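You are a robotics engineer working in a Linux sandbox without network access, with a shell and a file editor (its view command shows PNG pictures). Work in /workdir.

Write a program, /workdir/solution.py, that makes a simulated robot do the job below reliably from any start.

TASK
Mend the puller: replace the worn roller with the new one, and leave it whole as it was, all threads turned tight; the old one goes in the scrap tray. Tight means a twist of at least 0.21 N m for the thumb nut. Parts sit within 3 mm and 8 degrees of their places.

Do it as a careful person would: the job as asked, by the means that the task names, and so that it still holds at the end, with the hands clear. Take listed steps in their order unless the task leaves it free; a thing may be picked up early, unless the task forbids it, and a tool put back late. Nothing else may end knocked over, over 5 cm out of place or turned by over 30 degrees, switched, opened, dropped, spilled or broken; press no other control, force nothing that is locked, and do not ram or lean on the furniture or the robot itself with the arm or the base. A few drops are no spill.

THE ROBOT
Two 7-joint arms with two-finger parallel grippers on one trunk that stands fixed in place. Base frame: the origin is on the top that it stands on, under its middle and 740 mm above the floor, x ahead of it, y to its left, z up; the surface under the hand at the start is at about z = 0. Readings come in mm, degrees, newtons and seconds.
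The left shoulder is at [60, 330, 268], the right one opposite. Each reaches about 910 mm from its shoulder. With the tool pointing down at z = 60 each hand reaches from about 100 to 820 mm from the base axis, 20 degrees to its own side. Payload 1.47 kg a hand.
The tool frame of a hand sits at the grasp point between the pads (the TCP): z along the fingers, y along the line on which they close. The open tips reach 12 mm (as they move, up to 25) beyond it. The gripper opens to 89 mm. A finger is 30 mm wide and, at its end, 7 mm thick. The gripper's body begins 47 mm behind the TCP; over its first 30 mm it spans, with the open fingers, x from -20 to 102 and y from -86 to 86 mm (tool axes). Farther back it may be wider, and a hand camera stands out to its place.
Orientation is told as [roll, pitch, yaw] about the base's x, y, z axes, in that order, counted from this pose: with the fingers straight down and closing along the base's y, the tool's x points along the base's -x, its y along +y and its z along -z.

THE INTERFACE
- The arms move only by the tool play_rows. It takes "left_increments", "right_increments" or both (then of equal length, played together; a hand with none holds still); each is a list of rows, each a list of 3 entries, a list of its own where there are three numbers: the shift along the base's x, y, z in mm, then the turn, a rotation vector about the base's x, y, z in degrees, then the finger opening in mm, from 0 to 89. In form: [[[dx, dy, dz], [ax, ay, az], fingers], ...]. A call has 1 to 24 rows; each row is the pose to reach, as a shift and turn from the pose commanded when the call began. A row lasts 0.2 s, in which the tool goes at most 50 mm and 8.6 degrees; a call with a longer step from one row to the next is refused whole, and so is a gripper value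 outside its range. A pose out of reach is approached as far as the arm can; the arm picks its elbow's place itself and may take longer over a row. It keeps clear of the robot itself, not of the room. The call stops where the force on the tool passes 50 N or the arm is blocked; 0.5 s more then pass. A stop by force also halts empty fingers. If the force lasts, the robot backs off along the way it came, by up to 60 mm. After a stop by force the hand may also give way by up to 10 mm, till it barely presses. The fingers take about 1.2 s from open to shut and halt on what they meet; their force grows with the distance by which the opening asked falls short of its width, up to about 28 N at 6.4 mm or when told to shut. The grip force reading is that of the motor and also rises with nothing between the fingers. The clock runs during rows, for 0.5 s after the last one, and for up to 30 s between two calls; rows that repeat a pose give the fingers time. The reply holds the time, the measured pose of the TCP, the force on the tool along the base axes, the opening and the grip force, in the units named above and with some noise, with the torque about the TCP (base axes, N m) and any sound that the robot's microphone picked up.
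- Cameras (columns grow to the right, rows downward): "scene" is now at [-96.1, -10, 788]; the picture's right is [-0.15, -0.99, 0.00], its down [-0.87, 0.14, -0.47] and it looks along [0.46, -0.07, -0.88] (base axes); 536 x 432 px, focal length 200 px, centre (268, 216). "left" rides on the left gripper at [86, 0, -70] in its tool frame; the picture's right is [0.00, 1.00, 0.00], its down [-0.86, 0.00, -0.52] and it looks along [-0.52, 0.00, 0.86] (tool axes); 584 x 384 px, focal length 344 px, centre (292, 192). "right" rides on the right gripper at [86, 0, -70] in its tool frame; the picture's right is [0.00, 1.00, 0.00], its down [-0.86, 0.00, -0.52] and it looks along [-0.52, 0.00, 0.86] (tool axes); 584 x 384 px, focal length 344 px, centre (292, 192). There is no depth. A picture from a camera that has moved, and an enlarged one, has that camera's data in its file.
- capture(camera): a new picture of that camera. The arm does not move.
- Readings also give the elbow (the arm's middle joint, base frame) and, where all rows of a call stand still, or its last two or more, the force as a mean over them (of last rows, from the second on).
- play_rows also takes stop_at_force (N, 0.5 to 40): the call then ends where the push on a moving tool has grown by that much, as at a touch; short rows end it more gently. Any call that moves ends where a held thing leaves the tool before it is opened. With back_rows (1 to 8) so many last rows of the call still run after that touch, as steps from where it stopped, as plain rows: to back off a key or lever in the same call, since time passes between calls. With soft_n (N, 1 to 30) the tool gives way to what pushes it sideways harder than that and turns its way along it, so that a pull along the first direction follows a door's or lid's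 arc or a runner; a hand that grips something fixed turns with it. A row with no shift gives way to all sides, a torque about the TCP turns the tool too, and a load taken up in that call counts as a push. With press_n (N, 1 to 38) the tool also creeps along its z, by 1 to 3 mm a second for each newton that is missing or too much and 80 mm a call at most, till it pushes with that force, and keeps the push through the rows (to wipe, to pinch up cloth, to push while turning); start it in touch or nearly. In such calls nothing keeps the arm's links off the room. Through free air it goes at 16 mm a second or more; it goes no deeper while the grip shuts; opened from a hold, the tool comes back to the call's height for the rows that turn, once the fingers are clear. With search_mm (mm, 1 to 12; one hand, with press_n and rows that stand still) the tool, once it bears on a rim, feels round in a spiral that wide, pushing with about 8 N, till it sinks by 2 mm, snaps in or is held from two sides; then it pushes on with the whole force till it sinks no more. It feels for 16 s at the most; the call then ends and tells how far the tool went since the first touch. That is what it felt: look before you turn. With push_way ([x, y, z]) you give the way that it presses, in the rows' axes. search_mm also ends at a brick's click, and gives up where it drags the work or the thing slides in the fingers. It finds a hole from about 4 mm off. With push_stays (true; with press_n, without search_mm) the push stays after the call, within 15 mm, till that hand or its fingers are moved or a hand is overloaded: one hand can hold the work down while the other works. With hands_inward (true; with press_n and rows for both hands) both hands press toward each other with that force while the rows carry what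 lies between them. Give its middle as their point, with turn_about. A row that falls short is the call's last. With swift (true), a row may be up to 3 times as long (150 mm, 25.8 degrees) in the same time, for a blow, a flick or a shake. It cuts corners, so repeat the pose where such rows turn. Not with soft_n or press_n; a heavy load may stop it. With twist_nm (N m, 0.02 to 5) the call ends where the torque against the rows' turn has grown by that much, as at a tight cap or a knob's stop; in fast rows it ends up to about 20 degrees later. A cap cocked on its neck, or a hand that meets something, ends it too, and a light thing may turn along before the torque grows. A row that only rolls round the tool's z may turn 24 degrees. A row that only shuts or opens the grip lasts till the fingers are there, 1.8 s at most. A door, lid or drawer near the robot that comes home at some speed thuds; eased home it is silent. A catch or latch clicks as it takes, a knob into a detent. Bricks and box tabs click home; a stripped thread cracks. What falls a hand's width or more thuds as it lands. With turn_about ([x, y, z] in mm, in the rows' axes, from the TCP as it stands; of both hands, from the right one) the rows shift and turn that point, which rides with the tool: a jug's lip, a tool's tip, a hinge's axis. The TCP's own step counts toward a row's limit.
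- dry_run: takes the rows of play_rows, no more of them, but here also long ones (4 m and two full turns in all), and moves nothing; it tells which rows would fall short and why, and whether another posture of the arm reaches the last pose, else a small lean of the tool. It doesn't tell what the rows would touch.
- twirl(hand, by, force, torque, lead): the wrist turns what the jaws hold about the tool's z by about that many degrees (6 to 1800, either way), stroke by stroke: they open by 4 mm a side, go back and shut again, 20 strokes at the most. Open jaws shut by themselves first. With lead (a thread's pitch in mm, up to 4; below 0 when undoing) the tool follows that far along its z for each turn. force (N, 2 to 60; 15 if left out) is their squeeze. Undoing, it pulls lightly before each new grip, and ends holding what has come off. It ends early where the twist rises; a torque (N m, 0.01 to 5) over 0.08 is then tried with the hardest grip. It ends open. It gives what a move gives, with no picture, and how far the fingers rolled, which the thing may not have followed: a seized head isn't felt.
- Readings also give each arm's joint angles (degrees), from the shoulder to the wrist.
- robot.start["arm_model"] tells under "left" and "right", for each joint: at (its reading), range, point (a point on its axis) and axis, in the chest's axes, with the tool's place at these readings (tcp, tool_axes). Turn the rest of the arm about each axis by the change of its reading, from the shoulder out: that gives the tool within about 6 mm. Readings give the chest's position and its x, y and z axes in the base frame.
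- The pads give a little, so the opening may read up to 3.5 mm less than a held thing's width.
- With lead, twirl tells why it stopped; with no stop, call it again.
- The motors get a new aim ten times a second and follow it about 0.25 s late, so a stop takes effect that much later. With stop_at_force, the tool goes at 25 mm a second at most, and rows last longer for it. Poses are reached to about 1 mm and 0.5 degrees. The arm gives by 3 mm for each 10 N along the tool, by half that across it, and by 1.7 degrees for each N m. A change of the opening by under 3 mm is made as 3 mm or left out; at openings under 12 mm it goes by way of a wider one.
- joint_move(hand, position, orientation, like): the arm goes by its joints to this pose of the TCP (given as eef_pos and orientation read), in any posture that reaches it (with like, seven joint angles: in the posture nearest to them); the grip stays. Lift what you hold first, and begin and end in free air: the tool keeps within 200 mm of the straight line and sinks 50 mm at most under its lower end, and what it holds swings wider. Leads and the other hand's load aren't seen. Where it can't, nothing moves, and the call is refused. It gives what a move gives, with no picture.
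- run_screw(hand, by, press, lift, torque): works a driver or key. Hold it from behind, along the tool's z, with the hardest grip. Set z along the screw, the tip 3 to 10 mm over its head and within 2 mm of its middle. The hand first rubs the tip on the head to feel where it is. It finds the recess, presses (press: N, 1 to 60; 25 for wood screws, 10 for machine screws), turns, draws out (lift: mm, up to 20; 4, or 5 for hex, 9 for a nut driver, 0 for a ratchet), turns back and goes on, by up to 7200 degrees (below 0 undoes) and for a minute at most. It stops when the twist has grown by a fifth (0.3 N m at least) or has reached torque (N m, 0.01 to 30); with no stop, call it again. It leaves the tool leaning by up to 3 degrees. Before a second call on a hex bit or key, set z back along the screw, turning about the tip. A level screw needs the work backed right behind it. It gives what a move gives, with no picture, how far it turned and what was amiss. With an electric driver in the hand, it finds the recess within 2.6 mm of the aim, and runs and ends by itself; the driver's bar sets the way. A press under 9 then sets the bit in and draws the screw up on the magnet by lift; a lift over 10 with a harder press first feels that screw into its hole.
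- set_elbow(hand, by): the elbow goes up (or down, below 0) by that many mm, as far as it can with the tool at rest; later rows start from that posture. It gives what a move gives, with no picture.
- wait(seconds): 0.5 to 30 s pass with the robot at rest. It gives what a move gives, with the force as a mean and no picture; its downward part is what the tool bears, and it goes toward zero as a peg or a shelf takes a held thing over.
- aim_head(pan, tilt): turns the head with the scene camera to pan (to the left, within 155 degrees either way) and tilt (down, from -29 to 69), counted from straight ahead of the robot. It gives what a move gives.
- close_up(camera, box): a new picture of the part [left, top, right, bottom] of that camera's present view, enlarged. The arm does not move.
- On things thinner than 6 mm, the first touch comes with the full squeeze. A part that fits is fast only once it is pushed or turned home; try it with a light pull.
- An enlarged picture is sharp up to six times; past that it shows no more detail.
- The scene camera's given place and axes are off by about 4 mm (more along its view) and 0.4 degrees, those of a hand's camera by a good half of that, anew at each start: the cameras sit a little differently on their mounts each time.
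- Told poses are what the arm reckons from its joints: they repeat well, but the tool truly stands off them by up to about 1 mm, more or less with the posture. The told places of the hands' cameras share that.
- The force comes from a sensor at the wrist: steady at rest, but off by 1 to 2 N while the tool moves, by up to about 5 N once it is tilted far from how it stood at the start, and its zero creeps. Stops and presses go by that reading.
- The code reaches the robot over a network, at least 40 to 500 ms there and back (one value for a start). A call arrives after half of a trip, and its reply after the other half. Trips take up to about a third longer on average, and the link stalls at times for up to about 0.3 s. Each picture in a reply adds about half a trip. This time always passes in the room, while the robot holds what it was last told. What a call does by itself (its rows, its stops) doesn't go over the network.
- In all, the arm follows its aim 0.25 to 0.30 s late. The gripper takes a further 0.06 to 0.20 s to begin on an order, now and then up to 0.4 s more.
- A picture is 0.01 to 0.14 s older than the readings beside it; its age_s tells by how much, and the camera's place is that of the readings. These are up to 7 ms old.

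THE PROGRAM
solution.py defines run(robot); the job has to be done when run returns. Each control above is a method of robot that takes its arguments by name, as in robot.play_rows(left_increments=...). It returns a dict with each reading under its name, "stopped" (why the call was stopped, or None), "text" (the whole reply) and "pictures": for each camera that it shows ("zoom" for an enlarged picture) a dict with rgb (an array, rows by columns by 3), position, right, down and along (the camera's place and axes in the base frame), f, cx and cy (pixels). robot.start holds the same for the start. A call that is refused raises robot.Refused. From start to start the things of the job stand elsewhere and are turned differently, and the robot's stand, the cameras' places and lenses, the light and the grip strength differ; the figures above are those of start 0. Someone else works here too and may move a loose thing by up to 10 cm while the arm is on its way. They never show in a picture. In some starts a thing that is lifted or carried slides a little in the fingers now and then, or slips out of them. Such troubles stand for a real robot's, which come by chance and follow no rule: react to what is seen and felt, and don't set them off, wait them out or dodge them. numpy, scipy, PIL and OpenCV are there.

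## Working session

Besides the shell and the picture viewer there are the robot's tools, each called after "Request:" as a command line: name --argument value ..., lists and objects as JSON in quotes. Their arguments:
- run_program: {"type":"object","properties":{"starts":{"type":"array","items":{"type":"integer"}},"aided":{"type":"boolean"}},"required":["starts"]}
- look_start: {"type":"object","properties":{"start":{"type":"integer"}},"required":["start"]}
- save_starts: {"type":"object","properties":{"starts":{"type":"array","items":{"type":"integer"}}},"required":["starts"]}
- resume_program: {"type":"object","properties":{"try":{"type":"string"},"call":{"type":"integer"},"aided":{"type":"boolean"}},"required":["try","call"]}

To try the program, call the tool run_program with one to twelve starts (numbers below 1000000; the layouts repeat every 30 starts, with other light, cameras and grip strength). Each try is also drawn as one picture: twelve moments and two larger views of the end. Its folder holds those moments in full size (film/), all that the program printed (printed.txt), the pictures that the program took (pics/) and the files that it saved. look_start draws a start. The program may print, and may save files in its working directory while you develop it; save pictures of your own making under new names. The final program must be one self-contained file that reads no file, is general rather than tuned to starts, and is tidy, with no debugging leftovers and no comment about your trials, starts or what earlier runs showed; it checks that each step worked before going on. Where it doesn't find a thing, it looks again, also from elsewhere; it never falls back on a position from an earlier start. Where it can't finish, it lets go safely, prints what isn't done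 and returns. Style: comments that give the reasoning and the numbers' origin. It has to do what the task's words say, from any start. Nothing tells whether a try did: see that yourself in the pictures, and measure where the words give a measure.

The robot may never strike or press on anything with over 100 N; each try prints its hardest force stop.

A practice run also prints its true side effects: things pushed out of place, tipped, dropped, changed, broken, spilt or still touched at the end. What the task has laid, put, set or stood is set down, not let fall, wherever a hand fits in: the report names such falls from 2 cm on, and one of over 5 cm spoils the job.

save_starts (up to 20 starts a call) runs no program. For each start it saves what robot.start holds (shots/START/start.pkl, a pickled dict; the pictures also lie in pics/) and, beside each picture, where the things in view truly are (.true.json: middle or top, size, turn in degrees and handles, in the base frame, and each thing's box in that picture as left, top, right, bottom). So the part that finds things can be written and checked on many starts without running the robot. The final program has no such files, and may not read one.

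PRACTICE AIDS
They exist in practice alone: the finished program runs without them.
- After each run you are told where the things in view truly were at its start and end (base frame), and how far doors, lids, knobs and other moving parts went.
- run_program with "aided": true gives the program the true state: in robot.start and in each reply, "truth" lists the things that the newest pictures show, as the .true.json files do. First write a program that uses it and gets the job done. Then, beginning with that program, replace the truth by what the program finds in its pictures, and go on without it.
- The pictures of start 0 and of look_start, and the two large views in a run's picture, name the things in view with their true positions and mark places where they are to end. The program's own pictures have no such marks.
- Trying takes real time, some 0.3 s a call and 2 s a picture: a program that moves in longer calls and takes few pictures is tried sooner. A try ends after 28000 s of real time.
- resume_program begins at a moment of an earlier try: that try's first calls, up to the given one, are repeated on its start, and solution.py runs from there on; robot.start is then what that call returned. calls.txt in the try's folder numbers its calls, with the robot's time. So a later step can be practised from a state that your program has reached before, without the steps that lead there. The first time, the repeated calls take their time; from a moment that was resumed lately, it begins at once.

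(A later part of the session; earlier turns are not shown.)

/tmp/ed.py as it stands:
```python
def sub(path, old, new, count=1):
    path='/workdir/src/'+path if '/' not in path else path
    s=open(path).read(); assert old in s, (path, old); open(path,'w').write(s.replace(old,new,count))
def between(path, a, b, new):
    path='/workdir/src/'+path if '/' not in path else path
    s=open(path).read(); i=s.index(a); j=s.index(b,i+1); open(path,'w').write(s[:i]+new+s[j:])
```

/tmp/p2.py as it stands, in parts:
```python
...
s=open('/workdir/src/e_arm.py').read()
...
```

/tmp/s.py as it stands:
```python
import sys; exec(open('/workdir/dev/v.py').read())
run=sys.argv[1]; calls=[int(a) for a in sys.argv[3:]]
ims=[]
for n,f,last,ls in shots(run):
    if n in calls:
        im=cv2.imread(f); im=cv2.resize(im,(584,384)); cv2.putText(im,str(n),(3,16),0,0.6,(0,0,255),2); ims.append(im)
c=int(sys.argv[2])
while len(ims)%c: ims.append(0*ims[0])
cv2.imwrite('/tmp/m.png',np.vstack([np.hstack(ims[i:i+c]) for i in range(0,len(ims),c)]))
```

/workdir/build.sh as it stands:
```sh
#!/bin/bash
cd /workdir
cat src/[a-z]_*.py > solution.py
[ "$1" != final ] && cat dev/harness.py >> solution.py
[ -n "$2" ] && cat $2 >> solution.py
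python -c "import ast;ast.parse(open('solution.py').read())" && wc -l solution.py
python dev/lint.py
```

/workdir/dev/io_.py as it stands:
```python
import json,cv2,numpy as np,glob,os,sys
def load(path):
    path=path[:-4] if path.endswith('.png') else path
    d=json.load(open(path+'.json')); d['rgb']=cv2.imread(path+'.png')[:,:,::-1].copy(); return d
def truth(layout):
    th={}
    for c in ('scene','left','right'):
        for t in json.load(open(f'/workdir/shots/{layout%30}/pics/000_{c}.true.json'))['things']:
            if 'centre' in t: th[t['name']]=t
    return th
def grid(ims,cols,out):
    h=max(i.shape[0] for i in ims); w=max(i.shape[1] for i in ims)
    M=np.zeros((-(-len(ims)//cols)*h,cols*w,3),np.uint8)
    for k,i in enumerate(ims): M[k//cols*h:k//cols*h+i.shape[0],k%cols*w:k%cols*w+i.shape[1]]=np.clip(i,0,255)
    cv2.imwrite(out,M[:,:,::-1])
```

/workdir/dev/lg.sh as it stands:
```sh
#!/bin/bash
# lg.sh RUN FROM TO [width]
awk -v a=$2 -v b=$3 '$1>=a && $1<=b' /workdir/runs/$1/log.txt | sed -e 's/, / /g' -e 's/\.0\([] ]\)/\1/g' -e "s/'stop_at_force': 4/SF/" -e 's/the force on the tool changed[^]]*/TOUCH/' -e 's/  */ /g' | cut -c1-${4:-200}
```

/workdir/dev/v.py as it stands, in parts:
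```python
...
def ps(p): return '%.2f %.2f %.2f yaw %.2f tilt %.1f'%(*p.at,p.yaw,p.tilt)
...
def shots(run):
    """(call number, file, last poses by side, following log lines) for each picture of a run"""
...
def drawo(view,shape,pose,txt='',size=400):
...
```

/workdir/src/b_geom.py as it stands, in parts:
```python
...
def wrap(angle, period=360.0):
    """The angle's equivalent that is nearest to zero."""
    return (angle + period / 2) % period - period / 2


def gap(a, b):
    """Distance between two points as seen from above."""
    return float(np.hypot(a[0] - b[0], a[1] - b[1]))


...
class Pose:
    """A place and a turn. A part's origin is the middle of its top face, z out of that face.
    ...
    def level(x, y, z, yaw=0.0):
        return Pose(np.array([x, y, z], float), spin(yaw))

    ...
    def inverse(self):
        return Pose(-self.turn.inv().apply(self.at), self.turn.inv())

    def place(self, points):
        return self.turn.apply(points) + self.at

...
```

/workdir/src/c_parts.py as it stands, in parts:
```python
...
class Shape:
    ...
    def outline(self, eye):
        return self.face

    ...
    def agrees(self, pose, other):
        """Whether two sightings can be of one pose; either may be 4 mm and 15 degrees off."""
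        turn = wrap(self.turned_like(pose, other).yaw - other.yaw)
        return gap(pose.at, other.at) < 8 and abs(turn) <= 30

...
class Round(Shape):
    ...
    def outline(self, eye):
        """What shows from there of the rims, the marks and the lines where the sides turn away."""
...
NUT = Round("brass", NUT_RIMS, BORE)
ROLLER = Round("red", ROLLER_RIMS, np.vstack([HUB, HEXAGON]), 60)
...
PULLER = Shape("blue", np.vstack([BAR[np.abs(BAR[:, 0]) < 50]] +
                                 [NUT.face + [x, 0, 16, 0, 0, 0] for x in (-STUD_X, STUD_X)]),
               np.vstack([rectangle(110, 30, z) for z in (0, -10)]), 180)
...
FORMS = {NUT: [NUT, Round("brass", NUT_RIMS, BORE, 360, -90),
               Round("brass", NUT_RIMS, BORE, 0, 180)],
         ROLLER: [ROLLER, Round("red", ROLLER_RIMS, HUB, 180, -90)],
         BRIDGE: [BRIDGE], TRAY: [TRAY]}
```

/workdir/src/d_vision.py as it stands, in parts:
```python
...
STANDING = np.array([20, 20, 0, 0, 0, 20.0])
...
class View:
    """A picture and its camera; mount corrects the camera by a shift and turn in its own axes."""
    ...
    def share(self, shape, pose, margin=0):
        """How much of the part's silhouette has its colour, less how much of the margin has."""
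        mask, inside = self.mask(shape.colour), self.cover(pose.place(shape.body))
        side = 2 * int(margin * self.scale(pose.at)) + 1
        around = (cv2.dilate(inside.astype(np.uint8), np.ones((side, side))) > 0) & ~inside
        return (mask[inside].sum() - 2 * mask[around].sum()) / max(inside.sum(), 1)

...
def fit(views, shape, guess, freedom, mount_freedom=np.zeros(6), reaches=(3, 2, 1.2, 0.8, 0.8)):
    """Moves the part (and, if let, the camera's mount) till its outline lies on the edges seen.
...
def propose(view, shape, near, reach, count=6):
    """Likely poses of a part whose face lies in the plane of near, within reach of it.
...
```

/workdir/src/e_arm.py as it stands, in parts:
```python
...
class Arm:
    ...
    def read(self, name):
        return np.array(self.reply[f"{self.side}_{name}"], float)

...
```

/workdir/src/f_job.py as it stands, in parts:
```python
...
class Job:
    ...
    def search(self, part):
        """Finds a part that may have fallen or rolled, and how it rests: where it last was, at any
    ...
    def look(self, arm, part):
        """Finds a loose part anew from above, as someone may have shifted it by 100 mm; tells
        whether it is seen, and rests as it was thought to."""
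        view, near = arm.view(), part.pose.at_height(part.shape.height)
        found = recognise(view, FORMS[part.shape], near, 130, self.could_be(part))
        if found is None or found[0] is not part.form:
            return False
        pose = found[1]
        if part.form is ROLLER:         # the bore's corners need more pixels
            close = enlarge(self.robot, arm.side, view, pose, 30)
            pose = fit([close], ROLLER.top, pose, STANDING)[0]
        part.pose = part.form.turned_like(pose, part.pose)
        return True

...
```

```bash
cd /workdir && dev/lg.sh 030_start13 684 724 215 | grep -v "land\|dry right\|<< sink\|creep\|fit .*q0.[0-5]\|SF" | cut -c1-215 | head -60; python /tmp/s.py 030_start13 2 698 705 722 727
```

```text
 684 1163.9 play r 1 [0 0 0] [0 0 0] 0 -> [238 9.7 31.3] [0 -29.9 -1.8] F [1.5 -0.8 2] M 0.08 w 27.5 j137 [-25 108 -105] 
 684 1163.9 << take ( thumb nut right 0 -30 0) = True
 684 1163.9 << pick ( thumb nut) = right
 684 1163.9 >> put_down ( right)
 687 1168.6 play r 6 [-0 -0 116.3] [0 -0 -0] 0 -> [237.7 9.4 148] [0 -29.8 -1.8] F [1.4 -0.7 1.1] M 0.07 w 27.5 j137 [5 72 -114] 
 688 1174.8 play r 24 [150.2 99 -0.1] [100.4 17.8 -125.3] 0 -> [388.2 108 146.9] [0.4 47.2 -157.7] F [2.1 -0.5 3] M 0.17 w 27.5 j137 [39 19 117] 
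 689 1176.3 play r 4 [29.2 13.4 -0] [2 -12.8 -26] 0 -> [417.3 121.9 147.2] [-0.2 60 175.6] F [2.6 -0.9 3.8] M 0.12 w 27.5 j137 [50 21 132] 
 689 1176.3 >> set_down ( right <416.91 121.69 25.49 y175.8 t60.0>)
 694 1194.5 play r 1 [0 0 0] [0 0 0] 42.4 -> [417.2 121.6 25.4] [-0.1 60 175.8] F [2.6 -0.7 4.5] M 0.08 w 42 j137 [53 17 146] 
 695 1196.2 play r 5 [0 0 154.4] [0 0 0] 42.4 -> [416.8 121.7 180.4] [-0.1 59.9 175.9] F [2.9 -1.1 4.7] M 0.12 w 42 j137 [49 21 128] 
 695 1196.2 << set_down ( right <416.91 121.69 25.49 y175.8 t60.0>) = True
 695 1196.2 >> pick ( thumb nut)
 695 1196.2 >> approach ( thumb nut ())
 697 1200.8 play r 14 [20.1 -43 0] [-32.6 37.6 84.9] 42.4 -> [436.8 79.5 180.1] [0.1 15 -94.2] F [0.6 0.7 0.1] M 0.04 w 42 j137 [-6 55 -35] 
 697 1200.8 << approach ( thumb nut ()) = (right 90 15 0)
 698 1200.8 capture {'camera': 'right'} thumb nut [441 120 14] y86 t90
 698 1200.8 fit NUT <389.70 12.57 16.00 y178.7 t0.0> q0.75 
 698 1200.8 fit EDGE <446.77 119.77 30.40 y-5.3 t0.0> q0.74 
 698 1200.8 fit UPSIDE <393.78 21.42 16.00 y177.3 t0.0> q0.64 
 698 1200.8 << recognise (view (NUT EDGE UPSIDE) <440.39 119.93 16.00 y175.9 t0.0> 130 fn) = (EDGE <446.77 119.77 30.40 y-5.3 t0.0>)
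 698 1200.8 << look ( right thumb nut) = True
 698 1200.8 >> approach ( thumb nut ())
 700 1206.4 play r 15 [-144.6 55.2 -0] [-50.3 -42.6 79.9] 42.4 -> [292.1 134.6 179.7] [0.1 -45 -5.4] F [2 -0.5 3.4] M 0.05 w 42 j137 [31 53 -56] 
 700 1206.4 << approach ( thumb nut ()) = (right 0 -45 0)
 700 1206.4 >> take ( thumb nut right 0 -45 0)
 706 1225 capture {'camera': 'right'} 
 706 1225 fit EDGE <438.94 120.69 30.40 y-3.8 t0.0> q0.88 
 706 1225 << recognise (view (EDGE) <446.77 119.77 30.40 y-5.3 t0.0> 10 fn) = (EDGE <438.94 120.69 30.40 y-3.8 t0.0>)
 706 1225 << look_close ( right thumb nut) = True
 707 1226.7 play r 1 [-7.8 -0.3 0.1] [-0 0 1.4] 42.4 -> [398.5 124.1 65.9] [0.1 -45 -3.9] F [2.4 -0.9 3.1] M 0.1 w 42 j137 [29 41 -50] 
 710 1235.4 play r 1 [0 0 0] [0 0 0] 0 -> [433.6 121.5 30.5] [0 -45 -3.9] F [2.2 -0.6 3.3] M 0.09 w 27.5 j137 [29 37 -49] 
 710 1235.4 << take ( thumb nut right 0 -45 0) = True
 710 1235.4 << pick ( thumb nut) = right
 710 1235.4 >> put_down ( right)
 712 1238.3 play r 6 [0 0 120] [0 0 -0] 0 -> [433.2 121 150.2] [0 -44.9 -3.9] F [2.5 -0.5 2.2] M 0.06 w 27.5 j137 [22 45 -63] 
 713 1242.5 play r 17 [6.7 -176.2 0] [70.1 67.1 -65.4] 0 -> [440.5 -55 150.5] [0.1 44.8 -88.5] F [0.9 2.9 1] M 0.12 w 27.5 j137 [-66 90 -93] 
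 713 1242.5 >> set_down ( right <440.36 -55.08 28.28 y-88.7 t45.0>)
 718 1260.5 play r 1 [0 0 0] [0 0 0] 42.4 -> [440.3 -54.7 28.3] [0 44.7 -88.5] F [0.6 2.2 1.5] M 0.09 w 42 j137 [-44 65 -102] 
 719 1262.4 play r 5 [0 0 151.6] [0 0 0] 42.4 -> [439.8 -54.6 179.5] [0 44.6 -88.5] F [0.5 1.9 1.5] M 0.07 w 42 j137 [-72 98 -89] 
 719 1262.4 << set_down ( right <440.36 -55.08 28.28 y-88.7 t45.0>) = True
 719 1262.4 >> pick ( thumb nut)
 719 1262.4 >> approach ( thumb nut ())
 721 1264.8 play r 6 [-0.4 15.1 0] [-44.7 -1.2 0] 42.4 -> [440.1 -39.5 179.9] [0.2 0.1 -88.5] F [0.6 0.4 -0.6] M 0.02 w 42 j137 [-75 109 -65] 
 721 1264.8 << approach ( thumb nut ()) = (right 0 0 0)
 722 1264.8 capture {'camera': 'right'} 
 722 1264.8 fit NUT <388.79 13.13 16.00 y-87.5 t0.0> q0.98 
 722 1264.8 fit NUT <440.36 -37.13 16.00 y-92.4 t0.0> q0.91 
 722 1264.8 fit EDGE <434.39 -36.64 30.40 y171 t0.0> q0.64 
 722 1264.8 fit UPSIDE <440.38 -38.33 16.00 y-93.6 t0.0> q0.92 
 722 1264.8 << recognise (view (NUT EDGE UPSIDE) <439.90 -39.61 16.00 y-88.5 t0.0> 130 fn) = (UPSIDE <440.38 -38.33 16.00 y-93.6 t0.0>)
 722 1264.8 << look ( right thumb nut) = False
 722 1264.8 >> search ( thumb nut)
 722 1264.8 >> examine ( thumb nut <439.90 -39.61 16.00 y-88.5 t0.0> (array array array array))
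 722 1264.8 >> views_round ( <439.90 -39.61 16.00 y-88.5 t0.0>)
 724 1267.7 play r 2 [-0 0 60] [-0 0 0] 42.4 -> [440.2 -39.4 240.1] [0.3 0.2 -88.4] F [0.5 0.6 -0.6] M 0 w 42 j137 [-67 102 -58] 
```

```bash
cd /workdir && python /tmp/s.py 030_start13 2 698 706 && cp /tmp/m.png /tmp/m1.png && python /tmp/s.py 029_start39 2 464 471 && python -c "
import cv2,numpy as np
cv2.imwrite('/tmp/m.png',np.vstack([cv2.imread('/tmp/m1.png'),cv2.imread('/tmp/m.png')]))"
```

```text
(no output)
```

View /tmp/m.png

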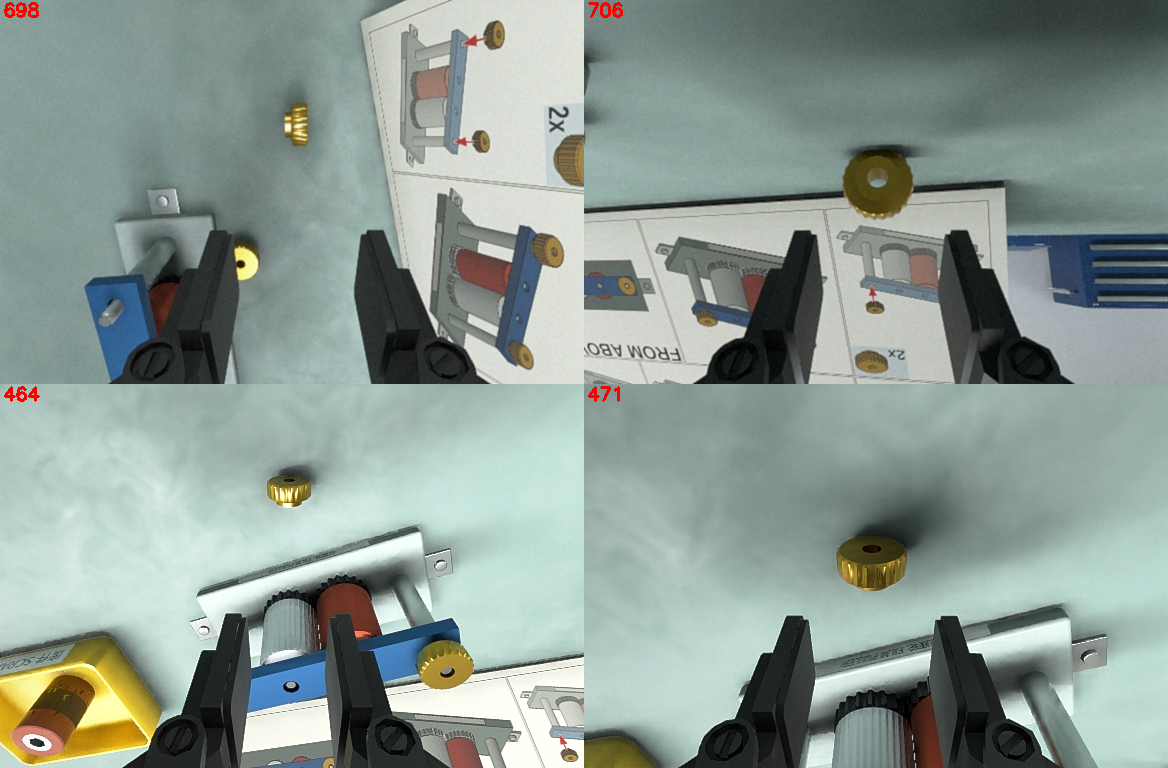

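```bash
cd /workdir && cat dev/reg.py | head -40; cat dev/v.py | head -60
```

```text
exec(open('/workdir/dev/v.py').read())
import time,pickle
NAMES={'thumb nut':NUT,'new roller':ROLLER,'worn roller':ROLLER,'bridge':BRIDGE,'scrap tray':TRAY}
def cases(run):
    seen=[]; mount=np.zeros(6); out=[]
    files={n:f for n,f,l,ls in shots(run)}; last=None; cap=None; who=None
    for l in open(R+run+'/log.txt'):
        for m in re.finditer(r'([a-z][a-z ]+) (\[[-\d., ]+\]) y([-\d.]+) t([\d.]+)',l):
            if 'capture' in l or 'close_up' in l or 'aim_head' in l:
                seen.append((m.group(1).strip().replace('bearing ',''),np.array(eval(m.group(2))),float(m.group(3)),float(m.group(4))))
        m=re.search(r'fit PULLER.*\[(.*)\]',l)
        if m: mount=np.array(m.group(1).split(),float)
        if re.search(r'\d +capture ',l): cap=int(l.split()[0])
        m=re.search(r'>> search \( ([a-z ]+)',l)
        if m: who=m.group(1).strip()
        m=re.search(r'<< look \( (\w+) ([a-z ]+) (\d+)\) = (\w+)',l); job=None
        if m and cap in files: job=(cap,m.group(2),int(m.group(3)),mount if m.group(1)=='right' else np.zeros(6))
        if "close_up {'camera': 'scene'" in l and who and int(l.split()[0]) in files and load(files[int(l.split()[0])])['f']>500: job=(int(l.split()[0]),who,45,np.zeros(6))
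        if job:
            v=View(load(files[job[0]]),job[3])
            tol=np.array([0.12,0.3]) if v.f<500 else 0.3
            for name,c,yaw,tilt in seen[::-1]:
                if name==job[1] and c[2]<45 and np.all(np.abs(v.project(c)/v.size-0.5)<tol) :
                    if v.hits(cv2.dilate(v.mask(NAMES[name].colour).astype(np.uint8),np.ones((15,15)))>0,c[None])[0]: out.append((run,job[0],files[job[0]],name,job[2],job[3],c,yaw,tilt))
                    break
    keep=[]; sigs=[]
    for c in out:
        v=View(load(c[2])); sig=(c[3],tuple(c[6]),tuple((v.eye/8).round()),round(v.f/50))
        if sig not in sigs: sigs.append(sig); keep.append(c)
    return keep
def test(case):
    run,n,f,name,reach,mount,c,yaw,tilt=case; shape=NAMES[name]; v=View(load(f),mount); t0=time.time()
    near=Pose.level(c[0]+5,c[1]-4,shape.height)
    r=recognise(v,FORMS[shape],near,reach,lambda v,form,p: gap(p.at,c)<35)
    want=0 if tilt<10 else 1 if 80<tilt<100 else 2 if tilt>170 else -1
    if shape is not NUT and want==2: want=0
    if r is None: return (run,n,name,want,None,0,0,time.time()-t0)
    form,p=r
    return (run,n,name,want,FORMS[shape].index(form),gap(p.at,c),fit([v],form,p,STANDING)[2],time.time()-t0)
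if __name__=='__main__':
import sys; sys.path.insert(0,'/workdir/dev')
from io_ import *
for f in sorted(glob.glob('/workdir/src/[a-z]_*.py')): exec(compile(open(f).read(),f,'exec'))
R='/workdir/runs/'
def draw(view,shape,pose,crop=True,size=400,txt=''):
    px=view.project(pose.place(shape.face[:,:3]))
    if crop:
        c=(px.min(0)+px.max(0))/2; h=(px.max(0)-px.min(0)).max()*0.65
    else: c=view.size/2; h=view.size[0]/2
    k=size/(2*h); M=np.array([[k,0,size/2-k*c[0]],[0,k,size/2-k*c[1]]])
    im=cv2.warpAffine(view.rgb,M,(size,size),flags=cv2.INTER_CUBIC)
    for p in px: cv2.circle(im,tuple(np.clip(np.round((M@[*p,1])*16),-1e5,1e5).astype(int).tolist()),16,(255,0,255),-1,cv2.LINE_AA,4)
    cv2.putText(im,txt,(3,14),0,0.45,(0,0,0),3); cv2.putText(im,txt,(3,14),0,0.45,(255,255,255),1)
    return im
def ps(p): return '%.2f %.2f %.2f yaw %.2f tilt %.1f'%(*p.at,p.yaw,p.tilt)
import re
np.set_printoptions(precision=2,suppress=True,linewidth=200)
def campose(p): return Pose(np.array(p['position']),Rotation.from_matrix(np.array([p['right'],p['down'],p['along']]).T))
def shots(run):
    """(call number, file, last poses by side, following log lines) for each picture of a run"""
    files=[f for f in sorted(glob.glob(R+run+'/pics/*.png'),key=lambda f:int(os.path.basename(f).split('_')[0])) if not os.path.basename(f).startswith('000_')]
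    last={};out=[]
    for l in open(R+run+'/log.txt').read().split('\n'):
        m=re.search(r'(?:play|twir) (\w).*-> (\[.*?\]) (\[.*?\])',l)
        if m: last[m.group(1)]=Pose(np.array(eval(m.group(2))),Rotation.from_euler('xyz',eval(m.group(3)),degrees=True))
        if re.search(r"^ *\d+ +[\d.]+ +(capture|close_up) ",l) and len(out)<len(files): out.append((int(l.split()[0]),files[len(out)],dict(last),[l]))
        elif out: out[-1][3].append(l)
    return out
def drawo(view,shape,pose,txt='',size=400):
    px=view.project(pose.place(shape.outline(pose.inverse().place(view.eye))[:,:3]))
    c=(px.min(0)+px.max(0))/2; h=(px.max(0)-px.min(0)).max()*0.75
    k=size/(2*h); M=np.array([[k,0,size/2-k*c[0]],[0,k,size/2-k*c[1]]])
    im=cv2.warpAffine(view.rgb,M,(size,size),flags=cv2.INTER_CUBIC)
    for p in px: cv2.circle(im,tuple(np.clip(np.round((M@[*p,1])*16),-1e5,1e5).astype(int).tolist()),24,(255,0,255),-1,cv2.LINE_AA,4)
    cv2.putText(im,txt,(3,14),0,0.5,(0,0,0),3); cv2.putText(im,txt,(3,14),0,0.5,(255,255,255),1)
    return im
```

```bash
cd /workdir && cat > /tmp/t1.py <<'E'
exec(open('/workdir/dev/v.py').read())
# every view in which a nut on its edge was recognised: first acceptable guess against the best of all guesses
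import time
for run in sorted(os.path.basename(d) for d in glob.glob(R+'0[23][089]_*')):
    if not os.path.exists(R+run+'/log.txt') or '= (EDGE' not in open(R+run+'/log.txt').read(): continue
    for n,f,last,ls in shots(run):
        if "capture {'camera': 'right'" not in ls[0]: continue
        m=[re.search(r'recognise .* 130 fn\) = \(EDGE <([-\d.]+) ([-\d.]+) [\d.]+ y([-\d.]+)',l) for l in ls]; m=[k for k in m if k]
        if not m: continue
        x,y,yaw=map(float,m[0].groups()); v=View(load(f)); form=FORMS[NUT][1]; out=[]
        for g in propose(v,form,Pose.level(x,y,30.4),130):
            if v.share(form,g)>0.2:
                p,_,q=fit([v],form,g,STANDING); c=v.share(form,p,5)
                if q+0.3*max(c,0)>0.83 and gap(p.at,[x,y])<20: out.append('y%.0f q%.2f c%.2f s%.2f'%(wrap(p.yaw-yaw),q,c,(q-.5)*len(form.outline(p.inverse().place(v.eye)))/50+c))
        print(run,n,out)
E
python /tmp/t1.py
```

```text
028_start1 567 ['y-0 q0.97 c0.88 s1.64', 'y25 q0.70 c0.83 s1.17', 'y-24 q0.64 c0.83 s1.07']
028_start24 539 ['y-0 q0.89 c0.77 s1.53', 'y180 q0.69 c0.52 s0.99']
028_start6 454 ['y0 q0.91 c0.89 s1.63']
029_start39 444 ['y0 q0.81 c0.75 s1.35']
029_start39 464 ['y0 q0.82 c0.61 s1.23']
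029_start39 649 ['y-0 q0.84 c0.76 s1.42']
029_start40 220 ['y0 q0.71 c0.43 s0.91']
029_start43 397 ['y2 q0.94 c0.80 s1.50', 'y-7 q0.94 c0.80 s1.50']
030_start13 698 ['y0 q0.79 c0.39 s1.08']
030_start22 672 ['y-0 q0.80 c0.64 s1.22']
030_start24 488 ['y0 q0.74 c0.84 s1.32']
030_start24 589 ['y-0 q0.88 c0.81 s1.55']
030_start28 431 ['y0 q0.99 c0.81 s1.60', 'y-22 q0.70 c0.80 s1.15', 'y31 q0.60 c0.82 s1.00']
030_start5 429 ['y0 q0.65 c0.73 s0.97']
030_start5 452 ['y0 q0.84 c0.71 s1.37', 'y-178 q0.69 c0.56 s1.03']
```

```bash
cd /workdir && python dev/ev.py 029_start40 | sed -e 's/ | [0-9]* no-take//g'; dev/lg.sh 029_start40 220 220 150 | cut -c1-150; cat > /tmp/t2.py <<'E'
exec(open('/workdir/dev/v.py').read())
run='030_start13'; mount=np.array(re.findall(r'fit PULLER.*\[(.*)\]',open(R+run+'/log.txt').read())[-1].split(),float)
f=[s for s in shots(run) if s[0]==698][0][1]; v=View(load(f),mount); form=FORMS[NUT][1]; ims=[]
for g in propose(v,form,Pose.level(440.4,120,30.4,176),130)+[Pose.level(440.4,120,30.4,176)]:
    p,_,q=fit([v],form,g,STANDING); print(ps(g),'|',ps(p),'q%.2f c%.2f'%(q,v.share(form,p,5)))
    if gap(p.at,[440,120])<20: ims.append(drawo(v,form,p,'%.2f'%q,300))
f=[s for s in shots('029_start40') if s[0]==220][0][1]
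ims.append(cv2.resize(load(f)['rgb'],(456,300)))
cv2.imwrite('/tmp/m.png',np.hstack(ims)[...,::-1])
E
python /tmp/t2.py
```

```text
35 lift_off | 83 put_down | 88 lift_off | 134 put_down | 139 lift_off | 145 put_down | 150 lift_off | 167 G (right 240 0 0) | 171 G (right 240 0 0) | 179 pick | 184 lower | 186 lower | 195 G (right 0 0 0) | 198 G (right 0 0 0) | 207 pick | 211 lower | 219 G (right 0 0 0) | 220 no-look | 220 search | 220 examine | 233 examine  (NUT <379.20 -180.70 16.00 y-103.0 t0.0>) | 235 G (right 0 0 0) | 244 pick | 249 lower | 289 tighten | 299 G (right 0 0 0) | 302 G (right 0 0 0) | 310 pick | 315 lower | 355 tighten
 220 428.1 capture {'camera': 'right'} 
 220 428.1 fit NUT <379.83 -180.76 16.00 y-102.2 t0.0> q0.96 
 220 428.1 fit EDGE <415.94 -318.58 30.40 y-11.1 t0.0> q0.39 
 220 428.1 fit EDGE <274.68 -280.29 30.40 y-39.6 t0.0> q0.50 
 220 428.1 fit EDGE <413.05 -319.41 30.40 y-175 t0.0> q0.44 
 220 428.1 fit EDGE <367.04 -291.31 30.40 y-0.3 t0.0> q0.61 
 220 428.1 fit EDGE <265.58 -287.44 30.40 y148.3 t0.0> q0.76 
 220 428.1 fit UPSIDE <379.47 -181.33 16.00 y-102 t0.0> q0.52 
 220 428.1 fit UPSIDE <359.84 -295.76 16.00 y-97 t0.0> q0.48 
 220 428.1 fit UPSIDE <313.43 -293.29 16.00 y-100.4 t0.0> q0.52 
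 220 428.1 fit UPSIDE <268.73 -287.09 16.00 y-97.6 t0.0> q0.46 
 220 428.1 fit UPSIDE <380.30 -170.74 16.00 y-102.5 t0.0> q0.52 
 220 428.1 fit UPSIDE <359.75 -306.02 16.00 y-97 t0.0> q0.50 
 220 428.1 << recognise (view (NUT EDGE UPSIDE) <379.57 -179.95 16.00 y-100.7 t0.0> 130 fn) = (EDGE <265.58 -287.44 30.40 y148.3 t0.0>)
 220 428.1 << look ( right thumb nut) = False
 220 428.1 >> search ( thumb nut)
 220 428.1 >> examine ( thumb nut <379.57 -179.95 16.00 y-100.7 t0.0> (array array array array))
 220 428.1 >> views_round ( <379.57 -179.95 16.00 y-100.7 t0.0>)
442.13 119.88 30.40 yaw 176.00 tilt 0.0 | 442.03 120.10 30.40 yaw 175.52 tilt 0.0 q0.55 c0.66
397.08 22.25 30.40 yaw 23.31 tilt 0.0 | 396.89 21.66 30.40 yaw 14.07 tilt 0.0 q0.48 c0.31
447.26 118.65 30.40 yaw -7.40 tilt 0.0 | 446.69 119.79 30.40 yaw -5.71 tilt 0.0 q0.75 c0.42
397.08 22.25 30.40 yaw -145.61 tilt 0.0 | 396.76 22.32 30.40 yaw -145.99 tilt 0.0 q0.46 c0.20
396.03 19.72 30.40 yaw -7.40 tilt 0.0 | 396.36 19.94 30.40 yaw -4.78 tilt 0.0 q0.63 c0.35
390.90 20.94 30.40 yaw 176.00 tilt 0.0 | 391.04 21.26 30.40 yaw 178.93 tilt 0.0 q0.42 c0.25
440.40 120.00 30.40 yaw 176.00 tilt 0.0 | 441.76 120.12 30.40 yaw 175.57 tilt 0.0 q0.56 c0.66
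```

View /tmp/m.png

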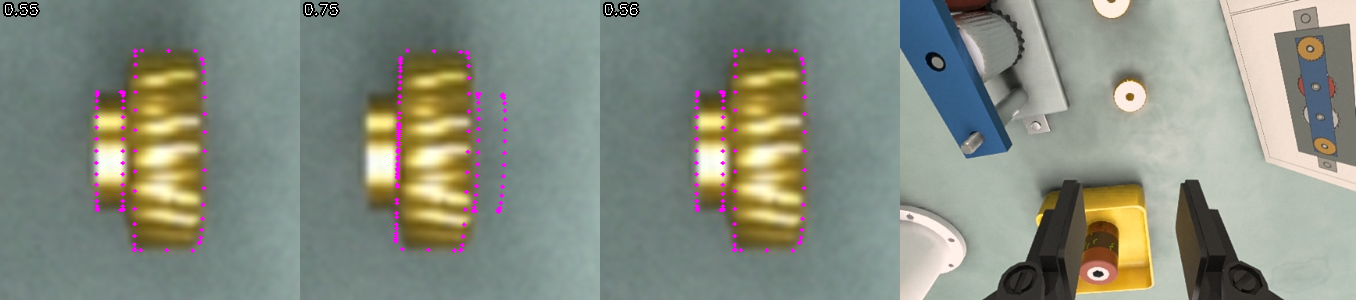

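```bash
cd /workdir && cat > /tmp/p3.py <<'E'
exec(open('/tmp/ed.py').read())
sub('f_job.py','''        pose = found[1]
        if part.form is ROLLER: ''','''        pose = found[1]
        if part.form.lies and not part.form.agrees(pose, part.pose):
            return False                # one view can take one end of a nut for the other
        if part.form is ROLLER: ''')
E
python /tmp/p3.py && ./build.sh dev && cp -r src old/src_031
```

```text
1659 solution.py
```

Request:
run_program --starts '[47,48,49,50,51,52,53,54,55,56,57,58]'

```text
start 47: the program ran to its end; ended at 765 s after 374 calls; force stops 0; side effects: none; picture: runs/031_start47/film.png
truly, at the start (base frame, mm): knurled roller middle [280.0, 37.0, 52.0], turned -90.0 degrees; new roller middle [178.0, 235.0, 30.0], turned -61.0 degrees; bearing bridge middle [280.0, 60.0, 89.0], turned -90.0 degrees; thumb nut middle [280.0, 132.0, 102.0], turned -90.0 degrees; thumb nut middle [280.0, -12.0, 102.0], turned -90.0 degrees; worn roller middle [280.0, 83.0, 52.0], turned -90.0 degrees; scrap tray top [310.0, -210.0, 4.0], turned -94.0 degrees; film puller leaflet middle [593.0, 32.0, 133.0], turned -92.0 degrees; scrap tray middle [310.0, -210.0, 20.0], turned -94.0 degrees
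truly, at the end (base frame, mm): knurled roller middle [280.0, 37.0, 52.0], turned -90.0 degrees; new roller middle [280.0, 83.0, 52.0], turned 31.0 degrees; bearing bridge middle [280.0, 60.0, 89.0], turned -90.0 degrees; thumb nut middle [280.0, 132.0, 102.0], turned 14.0 degrees; thumb nut middle [280.0, -12.0, 102.0], turned -6.0 degrees; worn roller middle [309.0, -205.0, 34.0], turned -94.0 degrees; scrap tray top [310.0, -210.0, 4.0], turned -94.0 degrees
The puller is mended.
t=765 calls=374

start 48: the program ran to its end; ended at 1484 s after 703 calls; force stops 0; side effects: none; picture: runs/031_start48/film.png
truly, at the start (base frame, mm): knurled roller middle [230.0, -13.0, 52.0], turned -90.0 degrees; new roller middle [237.0, 185.0, 30.0], turned 34.0 degrees; bearing bridge middle [230.0, 10.0, 89.0], turned -90.0 degrees; thumb nut middle [230.0, 82.0, 102.0], turned -90.0 degrees; thumb nut middle [230.0, -62.0, 102.0], turned -90.0 degrees; worn roller middle [230.0, 33.0, 52.0], turned -90.0 degrees; scrap tray top [260.0, -260.0, 4.0], turned -94.0 degrees; film puller leaflet middle [503.0, 117.0, 133.0], turned -104.0 degrees; scrap tray middle [260.0, -260.0, 20.0], turned -94.0 degrees
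truly, at the end (base frame, mm): knurled roller middle [230.0, -13.0, 52.0], turned -90.0 degrees; new roller middle [230.0, 32.0, 52.0], turned 30.0 degrees; bearing bridge middle [231.0, 10.0, 89.0], turned -90.0 degrees; thumb nut middle [230.0, 82.0, 102.0], turned -64.0 degrees; thumb nut middle [230.0, -62.0, 102.0], turned -132.0 degrees; worn roller middle [260.0, -262.0, 34.0], turned -94.0 degrees; scrap tray top [260.0, -260.0, 4.0], turned -94.0 degrees
The puller is mended.
t=1484 calls=703

start 49: the program ran to its end; ended at 765 s after 377 calls; force stops 0; side effects: none; picture: runs/031_start49/film.png
truly, at the start (base frame, mm): knurled roller middle [280.0, 37.0, 52.0], turned -90.0 degrees; new roller middle [160.0, 118.0, 30.0], turned 18.0 degrees; bearing bridge middle [280.0, 60.0, 89.0], turned -90.0 degrees; thumb nut middle [280.0, 132.0, 102.0], turned -90.0 degrees; thumb nut middle [280.0, -12.0, 102.0], turned -90.0 degrees; worn roller middle [280.0, 83.0, 52.0], turned -90.0 degrees; scrap tray top [310.0, -210.0, 4.0], turned -94.0 degrees; film puller leaflet middle [548.0, 19.0, 133.0], turned -73.0 degrees; scrap tray middle [310.0, -210.0, 20.0], turned -94.0 degrees
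truly, at the end (base frame, mm): knurled roller middle [280.0, 37.0, 52.0], turned -90.0 degrees; new roller middle [280.0, 83.0, 52.0], turned 31.0 degrees; bearing bridge middle [280.0, 61.0, 89.0], turned -90.0 degrees; thumb nut middle [280.0, 132.0, 102.0], turned 12.0 degrees; thumb nut middle [280.0, -12.0, 102.0], turned -1.0 degrees; worn roller middle [308.0, -211.0, 34.0], turned -95.0 degrees; scrap tray top [310.0, -210.0, 4.0], turned -94.0 degrees
The puller is mended.
t=765 calls=377

start 50: the program ran to its end; ended at 770 s after 375 calls; force stops 0; side effects: none; picture: runs/031_start50/film.png
truly, at the start (base frame, mm): knurled roller middle [330.0, 37.0, 52.0], turned -90.0 degrees; new roller middle [180.0, 148.0, 30.0], turned 28.0 degrees; bearing bridge middle [330.0, 60.0, 89.0], turned -90.0 degrees; thumb nut middle [330.0, 132.0, 102.0], turned -90.0 degrees; thumb nut middle [330.0, -12.0, 102.0], turned -90.0 degrees; worn roller middle [330.0, 83.0, 52.0], turned -90.0 degrees; scrap tray top [360.0, -210.0, 4.0], turned -94.0 degrees; scrap tray middle [360.0, -210.0, 20.0], turned -94.0 degrees; film puller leaflet middle [627.0, 38.0, 133.0], turned -83.0 degrees
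truly, at the end (base frame, mm): knurled roller middle [330.0, 37.0, 52.0], turned -90.0 degrees; new roller middle [330.0, 83.0, 52.0], turned 29.0 degrees; bearing bridge middle [330.0, 60.0, 89.0], turned -90.0 degrees; thumb nut middle [330.0, 132.0, 102.0], turned 13.0 degrees; thumb nut middle [330.0, -12.0, 102.0], turned -9.0 degrees; worn roller middle [356.0, -207.0, 34.0], turned -94.0 degrees; scrap tray top [360.0, -210.0, 4.0], turned -94.0 degrees
The puller is mended.
t=770 calls=375

start 51: the program ran to its end; ended at 821 s after 370 calls; force stops 0; side effects: none; picture: runs/031_start51/film.png
truly, at the start (base frame, mm): knurled roller middle [330.0, 87.0, 52.0], turned -90.0 degrees; new roller middle [255.0, 229.0, 30.0], turned -33.0 degrees; bearing bridge middle [330.0, 110.0, 89.0], turned -90.0 degrees; thumb nut middle [330.0, 182.0, 102.0], turned -90.0 degrees; thumb nut middle [330.0, 38.0, 102.0], turned -90.0 degrees; worn roller middle [330.0, 133.0, 52.0], turned -90.0 degrees; scrap tray top [360.0, -160.0, 4.0], turned -94.0 degrees; film puller leaflet middle [604.0, 50.0, 133.0], turned -73.0 degrees; scrap tray middle [360.0, -160.0, 20.0], turned -94.0 degrees
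truly, at the end (base frame, mm): knurled roller middle [330.0, 87.0, 52.0], turned -90.0 degrees; new roller middle [330.0, 133.0, 52.0], turned -30.0 degrees; bearing bridge middle [330.0, 110.0, 89.0], turned -90.0 degrees; thumb nut middle [330.0, 182.0, 102.0], turned 14.0 degrees; thumb nut middle [330.0, 38.0, 102.0], turned -3.0 degrees; worn roller middle [358.0, -161.0, 34.0], turned -94.0 degrees; scrap tray top [360.0, -160.0, 4.0], turned -94.0 degrees
The puller is mended.
t=821 calls=370

start 52: the program ran to its end; ended at 862 s after 450 calls; force stops 0; side effects: none; picture: runs/031_start52/film.png
truly, at the start (base frame, mm): knurled roller middle [280.0, -13.0, 52.0], turned -90.0 degrees; new roller middle [276.0, 210.0, 30.0], turned -101.0 degrees; bearing bridge middle [280.0, 10.0, 89.0], turned -90.0 degrees; thumb nut middle [280.0, 82.0, 102.0], turned -90.0 degrees; thumb nut middle [280.0, -62.0, 102.0], turned -90.0 degrees; worn roller middle [280.0, 33.0, 52.0], turned -90.0 degrees; scrap tray top [310.0, -260.0, 4.0], turned -94.0 degrees; film puller leaflet middle [483.0, 62.0, 133.0], turned -96.0 degrees; scrap tray middle [310.0, -260.0, 20.0], turned -94.0 degrees
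truly, at the end (base frame, mm): knurled roller middle [280.0, -13.0, 52.0], turned -90.0 degrees; new roller middle [280.0, 33.0, 52.0], turned -89.0 degrees; bearing bridge middle [280.0, 10.0, 89.0], turned -90.0 degrees; thumb nut middle [280.0, 82.0, 102.0], turned 16.0 degrees; thumb nut middle [280.0, -62.0, 102.0], turned -10.0 degrees; worn roller middle [307.0, -260.0, 34.0], turned -94.0 degrees; scrap tray top [310.0, -260.0, 4.0], turned -94.0 degrees; rod rest middle [250.0, 1045.0, 10.0], turned -90.0 degrees
The puller is mended.
t=862 calls=450

start 53: the program ran to its end; ended at 1276 s after 682 calls; force stops 0; side effects: none; picture: runs/031_start53/film.png
truly, at the start (base frame, mm): knurled roller middle [330.0, 37.0, 52.0], turned -90.0 degrees; new roller middle [325.0, 265.0, 30.0], turned -120.0 degrees; bearing bridge middle [330.0, 60.0, 89.0], turned -90.0 degrees; thumb nut middle [330.0, 132.0, 102.0], turned -90.0 degrees; thumb nut middle [330.0, -12.0, 102.0], turned -90.0 degrees; worn roller middle [330.0, 83.0, 52.0], turned -90.0 degrees; scrap tray top [360.0, -210.0, 4.0], turned -94.0 degrees; film puller leaflet middle [633.0, -10.0, 133.0], turned -93.0 degrees; scrap tray middle [360.0, -210.0, 20.0], turned -94.0 degrees
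truly, at the end (base frame, mm): knurled roller middle [330.0, 37.0, 52.0], turned -90.0 degrees; new roller middle [330.0, 83.0, 52.0], turned -90.0 degrees; bearing bridge middle [331.0, 60.0, 89.0], turned -90.0 degrees; thumb nut middle [330.0, 132.0, 102.0], turned 9.0 degrees; thumb nut middle [330.0, -12.0, 102.0], turned -173.0 degrees; worn roller middle [358.0, -209.0, 34.0], turned -94.0 degrees; scrap tray top [360.0, -210.0, 4.0], turned -94.0 degrees
The puller is mended.
t=1276 calls=682

start 54: the program ran to its end; ended at 743 s after 375 calls; force stops 0; side effects: none; picture: runs/031_start54/film.png
truly, at the start (base frame, mm): knurled roller middle [280.0, -63.0, 52.0], turned -90.0 degrees; new roller middle [234.0, 140.0, 30.0], turned 26.0 degrees; bearing bridge middle [280.0, -40.0, 89.0], turned -90.0 degrees; thumb nut middle [280.0, 32.0, 102.0], turned -90.0 degrees; thumb nut middle [280.0, -112.0, 102.0], turned -90.0 degrees; worn roller middle [280.0, -17.0, 52.0], turned -90.0 degrees; scrap tray top [310.0, -310.0, 4.0], turned -94.0 degrees; scrap tray middle [310.0, -310.0, 20.0], turned -94.0 degrees; film puller leaflet middle [541.0, 11.0, 133.0], turned -86.0 degrees
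truly, at the end (base frame, mm): knurled roller middle [280.0, -63.0, 52.0], turned -90.0 degrees; new roller middle [280.0, -17.0, 52.0], turned 29.0 degrees; bearing bridge middle [280.0, -39.0, 89.0], turned -90.0 degrees; thumb nut middle [280.0, 32.0, 102.0], turned 7.0 degrees; thumb nut middle [280.0, -112.0, 102.0], turned -13.0 degrees; worn roller middle [308.0, -305.0, 34.0], turned -94.0 degrees; scrap tray top [310.0, -310.0, 4.0], turned -94.0 degrees
The puller is mended.
t=743 calls=375

start 55: the program ran to its end; ended at 992 s after 470 calls; force stops 0; side effects: none; picture: runs/031_start55/film.png
truly, at the start (base frame, mm): knurled roller middle [330.0, -13.0, 52.0], turned -90.0 degrees; new roller middle [213.0, 221.0, 30.0], turned 155.0 degrees; bearing bridge middle [330.0, 10.0, 89.0], turned -90.0 degrees; thumb nut middle [330.0, 82.0, 102.0], turned -90.0 degrees; thumb nut middle [330.0, -62.0, 102.0], turned -90.0 degrees; worn roller middle [330.0, 33.0, 52.0], turned -90.0 degrees; scrap tray top [360.0, -260.0, 4.0], turned -94.0 degrees; film puller leaflet middle [493.0, 113.0, 133.0], turned -85.0 degrees; scrap tray middle [360.0, -260.0, 20.0], turned -94.0 degrees
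truly, at the end (base frame, mm): knurled roller middle [330.0, -13.0, 52.0], turned -90.0 degrees; new roller middle [330.0, 33.0, 52.0], turned 150.0 degrees; bearing bridge middle [331.0, 11.0, 89.0], turned -90.0 degrees; thumb nut middle [330.0, 82.0, 102.0], turned 7.0 degrees; thumb nut middle [330.0, -62.0, 102.0], turned -112.0 degrees; worn roller middle [357.0, -257.0, 34.0], turned -94.0 degrees; scrap tray top [360.0, -260.0, 4.0], turned -94.0 degrees
The puller is mended.
t=992 calls=470

start 56: the program ran to its end; ended at 801 s after 371 calls; force stops 0; side effects: none; picture: runs/031_start56/film.png
truly, at the start (base frame, mm): knurled roller middle [330.0, 37.0, 52.0], turned -90.0 degrees; new roller middle [237.0, 207.0, 30.0], turned -43.0 degrees; bearing bridge middle [330.0, 60.0, 89.0], turned -90.0 degrees; thumb nut middle [330.0, 132.0, 102.0], turned -90.0 degrees; thumb nut middle [330.0, -12.0, 102.0], turned -90.0 degrees; worn roller middle [330.0, 83.0, 52.0], turned -90.0 degrees; scrap tray top [360.0, -210.0, 4.0], turned -94.0 degrees; scrap tray middle [360.0, -210.0, 20.0], turned -94.0 degrees; film puller leaflet middle [629.0, -65.0, 133.0], turned -88.0 degrees
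truly, at the end (base frame, mm): knurled roller middle [330.0, 37.0, 52.0], turned -90.0 degrees; new roller middle [330.0, 83.0, 52.0], turned -29.0 degrees; bearing bridge middle [330.0, 60.0, 89.0], turned -90.0 degrees; thumb nut middle [330.0, 132.0, 102.0], turned 13.0 degrees; thumb nut middle [330.0, -12.0, 102.0], turned -7.0 degrees; worn roller middle [357.0, -210.0, 34.0], turned -94.0 degrees; scrap tray top [360.0, -210.0, 4.0], turned -94.0 degrees
The puller is mended.
t=800 calls=371

start 57: the program ran to its end; ended at 883 s after 401 calls; force stops 0; side effects: none; picture: runs/031_start57/film.png
truly, at the start (base frame, mm): knurled roller middle [330.0, -13.0, 52.0], turned -90.0 degrees; new roller middle [230.0, 67.0, 30.0], turned -116.0 degrees; bearing bridge middle [330.0, 10.0, 89.0], turned -90.0 degrees; thumb nut middle [330.0, 82.0, 102.0], turned -90.0 degrees; thumb nut middle [330.0, -62.0, 102.0], turned -90.0 degrees; worn roller middle [330.0, 33.0, 52.0], turned -90.0 degrees; scrap tray top [360.0, -260.0, 4.0], turned -94.0 degrees; film puller leaflet middle [539.0, 76.0, 133.0], turned -74.0 degrees; scrap tray middle [360.0, -260.0, 20.0], turned -94.0 degrees
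truly, at the end (base frame, mm): knurled roller middle [330.0, -13.0, 52.0], turned -90.0 degrees; new roller middle [330.0, 32.0, 52.0], turned -150.0 degrees; bearing bridge middle [330.0, 10.0, 89.0], turned -90.0 degrees; thumb nut middle [330.0, 82.0, 102.0], turned -129.0 degrees; thumb nut middle [330.0, -62.0, 102.0], turned -13.0 degrees; worn roller middle [359.0, -260.0, 34.0], turned -94.0 degrees; scrap tray top [360.0, -260.0, 4.0], turned -94.0 degrees
The puller is mended.
t=883 calls=401

start 58: the program ran to its end; ended at 1737 s after 923 calls; force stops 3, the hardest at 81 N; side effects: none; picture: runs/031_start58/film.png
truly, at the start (base frame, mm): knurled roller middle [280.0, -13.0, 52.0], turned -90.0 degrees; new roller middle [345.0, 281.0, 30.0], turned -57.0 degrees; bearing bridge middle [280.0, 10.0, 89.0], turned -90.0 degrees; thumb nut middle [280.0, 82.0, 102.0], turned -90.0 degrees; thumb nut middle [280.0, -62.0, 102.0], turned -90.0 degrees; worn roller middle [280.0, 33.0, 52.0], turned -90.0 degrees; scrap tray top [310.0, -260.0, 4.0], turned -94.0 degrees; film puller leaflet middle [551.0, -44.0, 133.0], turned -73.0 degrees; scrap tray middle [310.0, -260.0, 20.0], turned -94.0 degrees
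truly, at the end (base frame, mm): knurled roller middle [280.0, -13.0, 52.0], turned -90.0 degrees; new roller middle [345.0, 281.0, 30.0], turned -57.0 degrees; bearing bridge middle [280.0, 10.0, 89.0], turned -90.0 degrees; thumb nut middle [250.0, 17.0, 27.0], turned 162.0 degrees; thumb nut middle [280.0, -62.0, 102.0], turned -91.0 degrees; worn roller middle [280.0, 33.0, 52.0], turned -90.0 degrees; scrap tray top [310.0, -260.0, 4.0], turned -94.0 degrees; scrap tray middle [310.0, -260.0, 20.0], turned -94.0 degrees; film puller leaflet middle [551.0, -44.0, 133.0], turned -73.0 degrees; hinge rod middle [199.0, 1039.0, 19.0], turned -90.0 degrees; rod rest middle [250.0, 1045.0, 10.0], turned -90.0 degrees
 1.01,  17.2 , -33.38],
       [  0.28,  14.28, -33.38],
       [ -0.44,  11.37, -33.38],
       [ -0.44,  11.37, -24.38],
       [ -1.16,   8.46, -27.38],
       [ -1.16,   8.46, -18.38],
       [ -1.88,   5.55, -27.38],
       [ -1.88,   5.55, -18.38],
       [ -2.6 ,   2.64, -33.38],
       [ -2.6 ,   2.64, -24.38],
       [ -2.6 ,   2.64, -15.38],
       [ -3.33,  -0.28, -33.38],
       [ -3.33,  -0.28, -24.38],
       [ -3.33,  -0.28, -15.38],
       [ -3.33,  -0.28,  -6.38],
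       [ -3.33,  -0.28,   2.62],
       [ -4.05,  -3.19, -21.38],
       [ -4.05,  -3.19, -12.38],
       [ -4.05,  -3.19,  -3.38],
       [ -4.77,  -6.1 , -21.38],
       [ -4.77,  -6.1 , -12.38],
       [ -4.77,  -6.1 ,  -3.38],
       [ -5.49,  -9.01, -18.38],
       [ -5.49,  -9.01,  -9.38],
       [ -6.21, -11.92, -12.38],
       [ -1.91,  17.92, -30.38],
       [ -2.63,  15.01, -27.38],
       [ -4.07,   9.18, -30.38],
       [ -4.07,   9.18, -21.38],
       [ -4.79,   6.27, -27.38],
       [ -4.79,   6.27, -18.38],
       [ -5.51,   3.36, -30.38],
       [ -5.51,   3.36, -21.38],
       [ -5.51,   3.36, -12.38],
       [ -5.51,   3.36,  -3.38],
       [ -6.24,   0.45, -30.38],
       [ -6.24,   0.45, -21.38],
       [ -6.24,   0.45, -12.38],
       [ -6.24,   0.45,  -3.38],
       [ -6.96,  -2.47, -27.38],
       [ -6.96,  -2.47, -18.38],
       [ -6.96,  -2.47,  -9.38],
       [ -6.96,  -2.47,  -0.38],
       [ -7.68,  -5.38, -21.38],
       [ -7.68,  -5.38, -12.38],
       [ -7.68,  -5.38,  -3.38],
       [ -8.4 ,  -8.29, -15.38],
       [ -8.4 ,  -8.29,  -6.38],
       [ -6.98,   9.9 , -24.38],
       [ -7.7 ,   6.99, -21.38],
       [ -7.7 ,   6.99, -12.38],
       [ -8.43,   4.08, -27.38],
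       [ -8.43,   4.08, -18.38],
       [ -8.43,   4.08,  -9.38],
       [ -9.15,   1.17, -30.38],
       [ -9.15,   1.17, -21.38],
       [ -9.15,   1.17, -12.38],
       [ -9.15,   1.17,  -3.38],
       [ -9.87,  -1.74, -24.38],
       [ -9.87,  -1.74, -15.38],
       [ -9.87,  -1.74,  -6.38],
       [-10.59,  -4.66, -24.38],
       [-10.59,  -4.66, -15.38],
       [-10.59,  -4.66,  -6.38],
       [-11.31,  -7.57, -12.38],
       [-10.62,   7.71, -18.38],
       [-10.62,   7.71,  -9.38],
       [-11.34,   4.8 , -15.38],
       [-11.34,   4.8 ,  -6.38],
       [-12.06,   1.89, -15.38],
       [-12.06,   1.89,  -6.38],
       [-12.78,  -1.02, -15.38],
       [-12.78,  -1.02,  -6.38],
       [-13.5 ,  -3.93,  -9.38],
       [-14.25,   5.52,  -9.38]]), symmetry=180))
t=1737 calls=923
```

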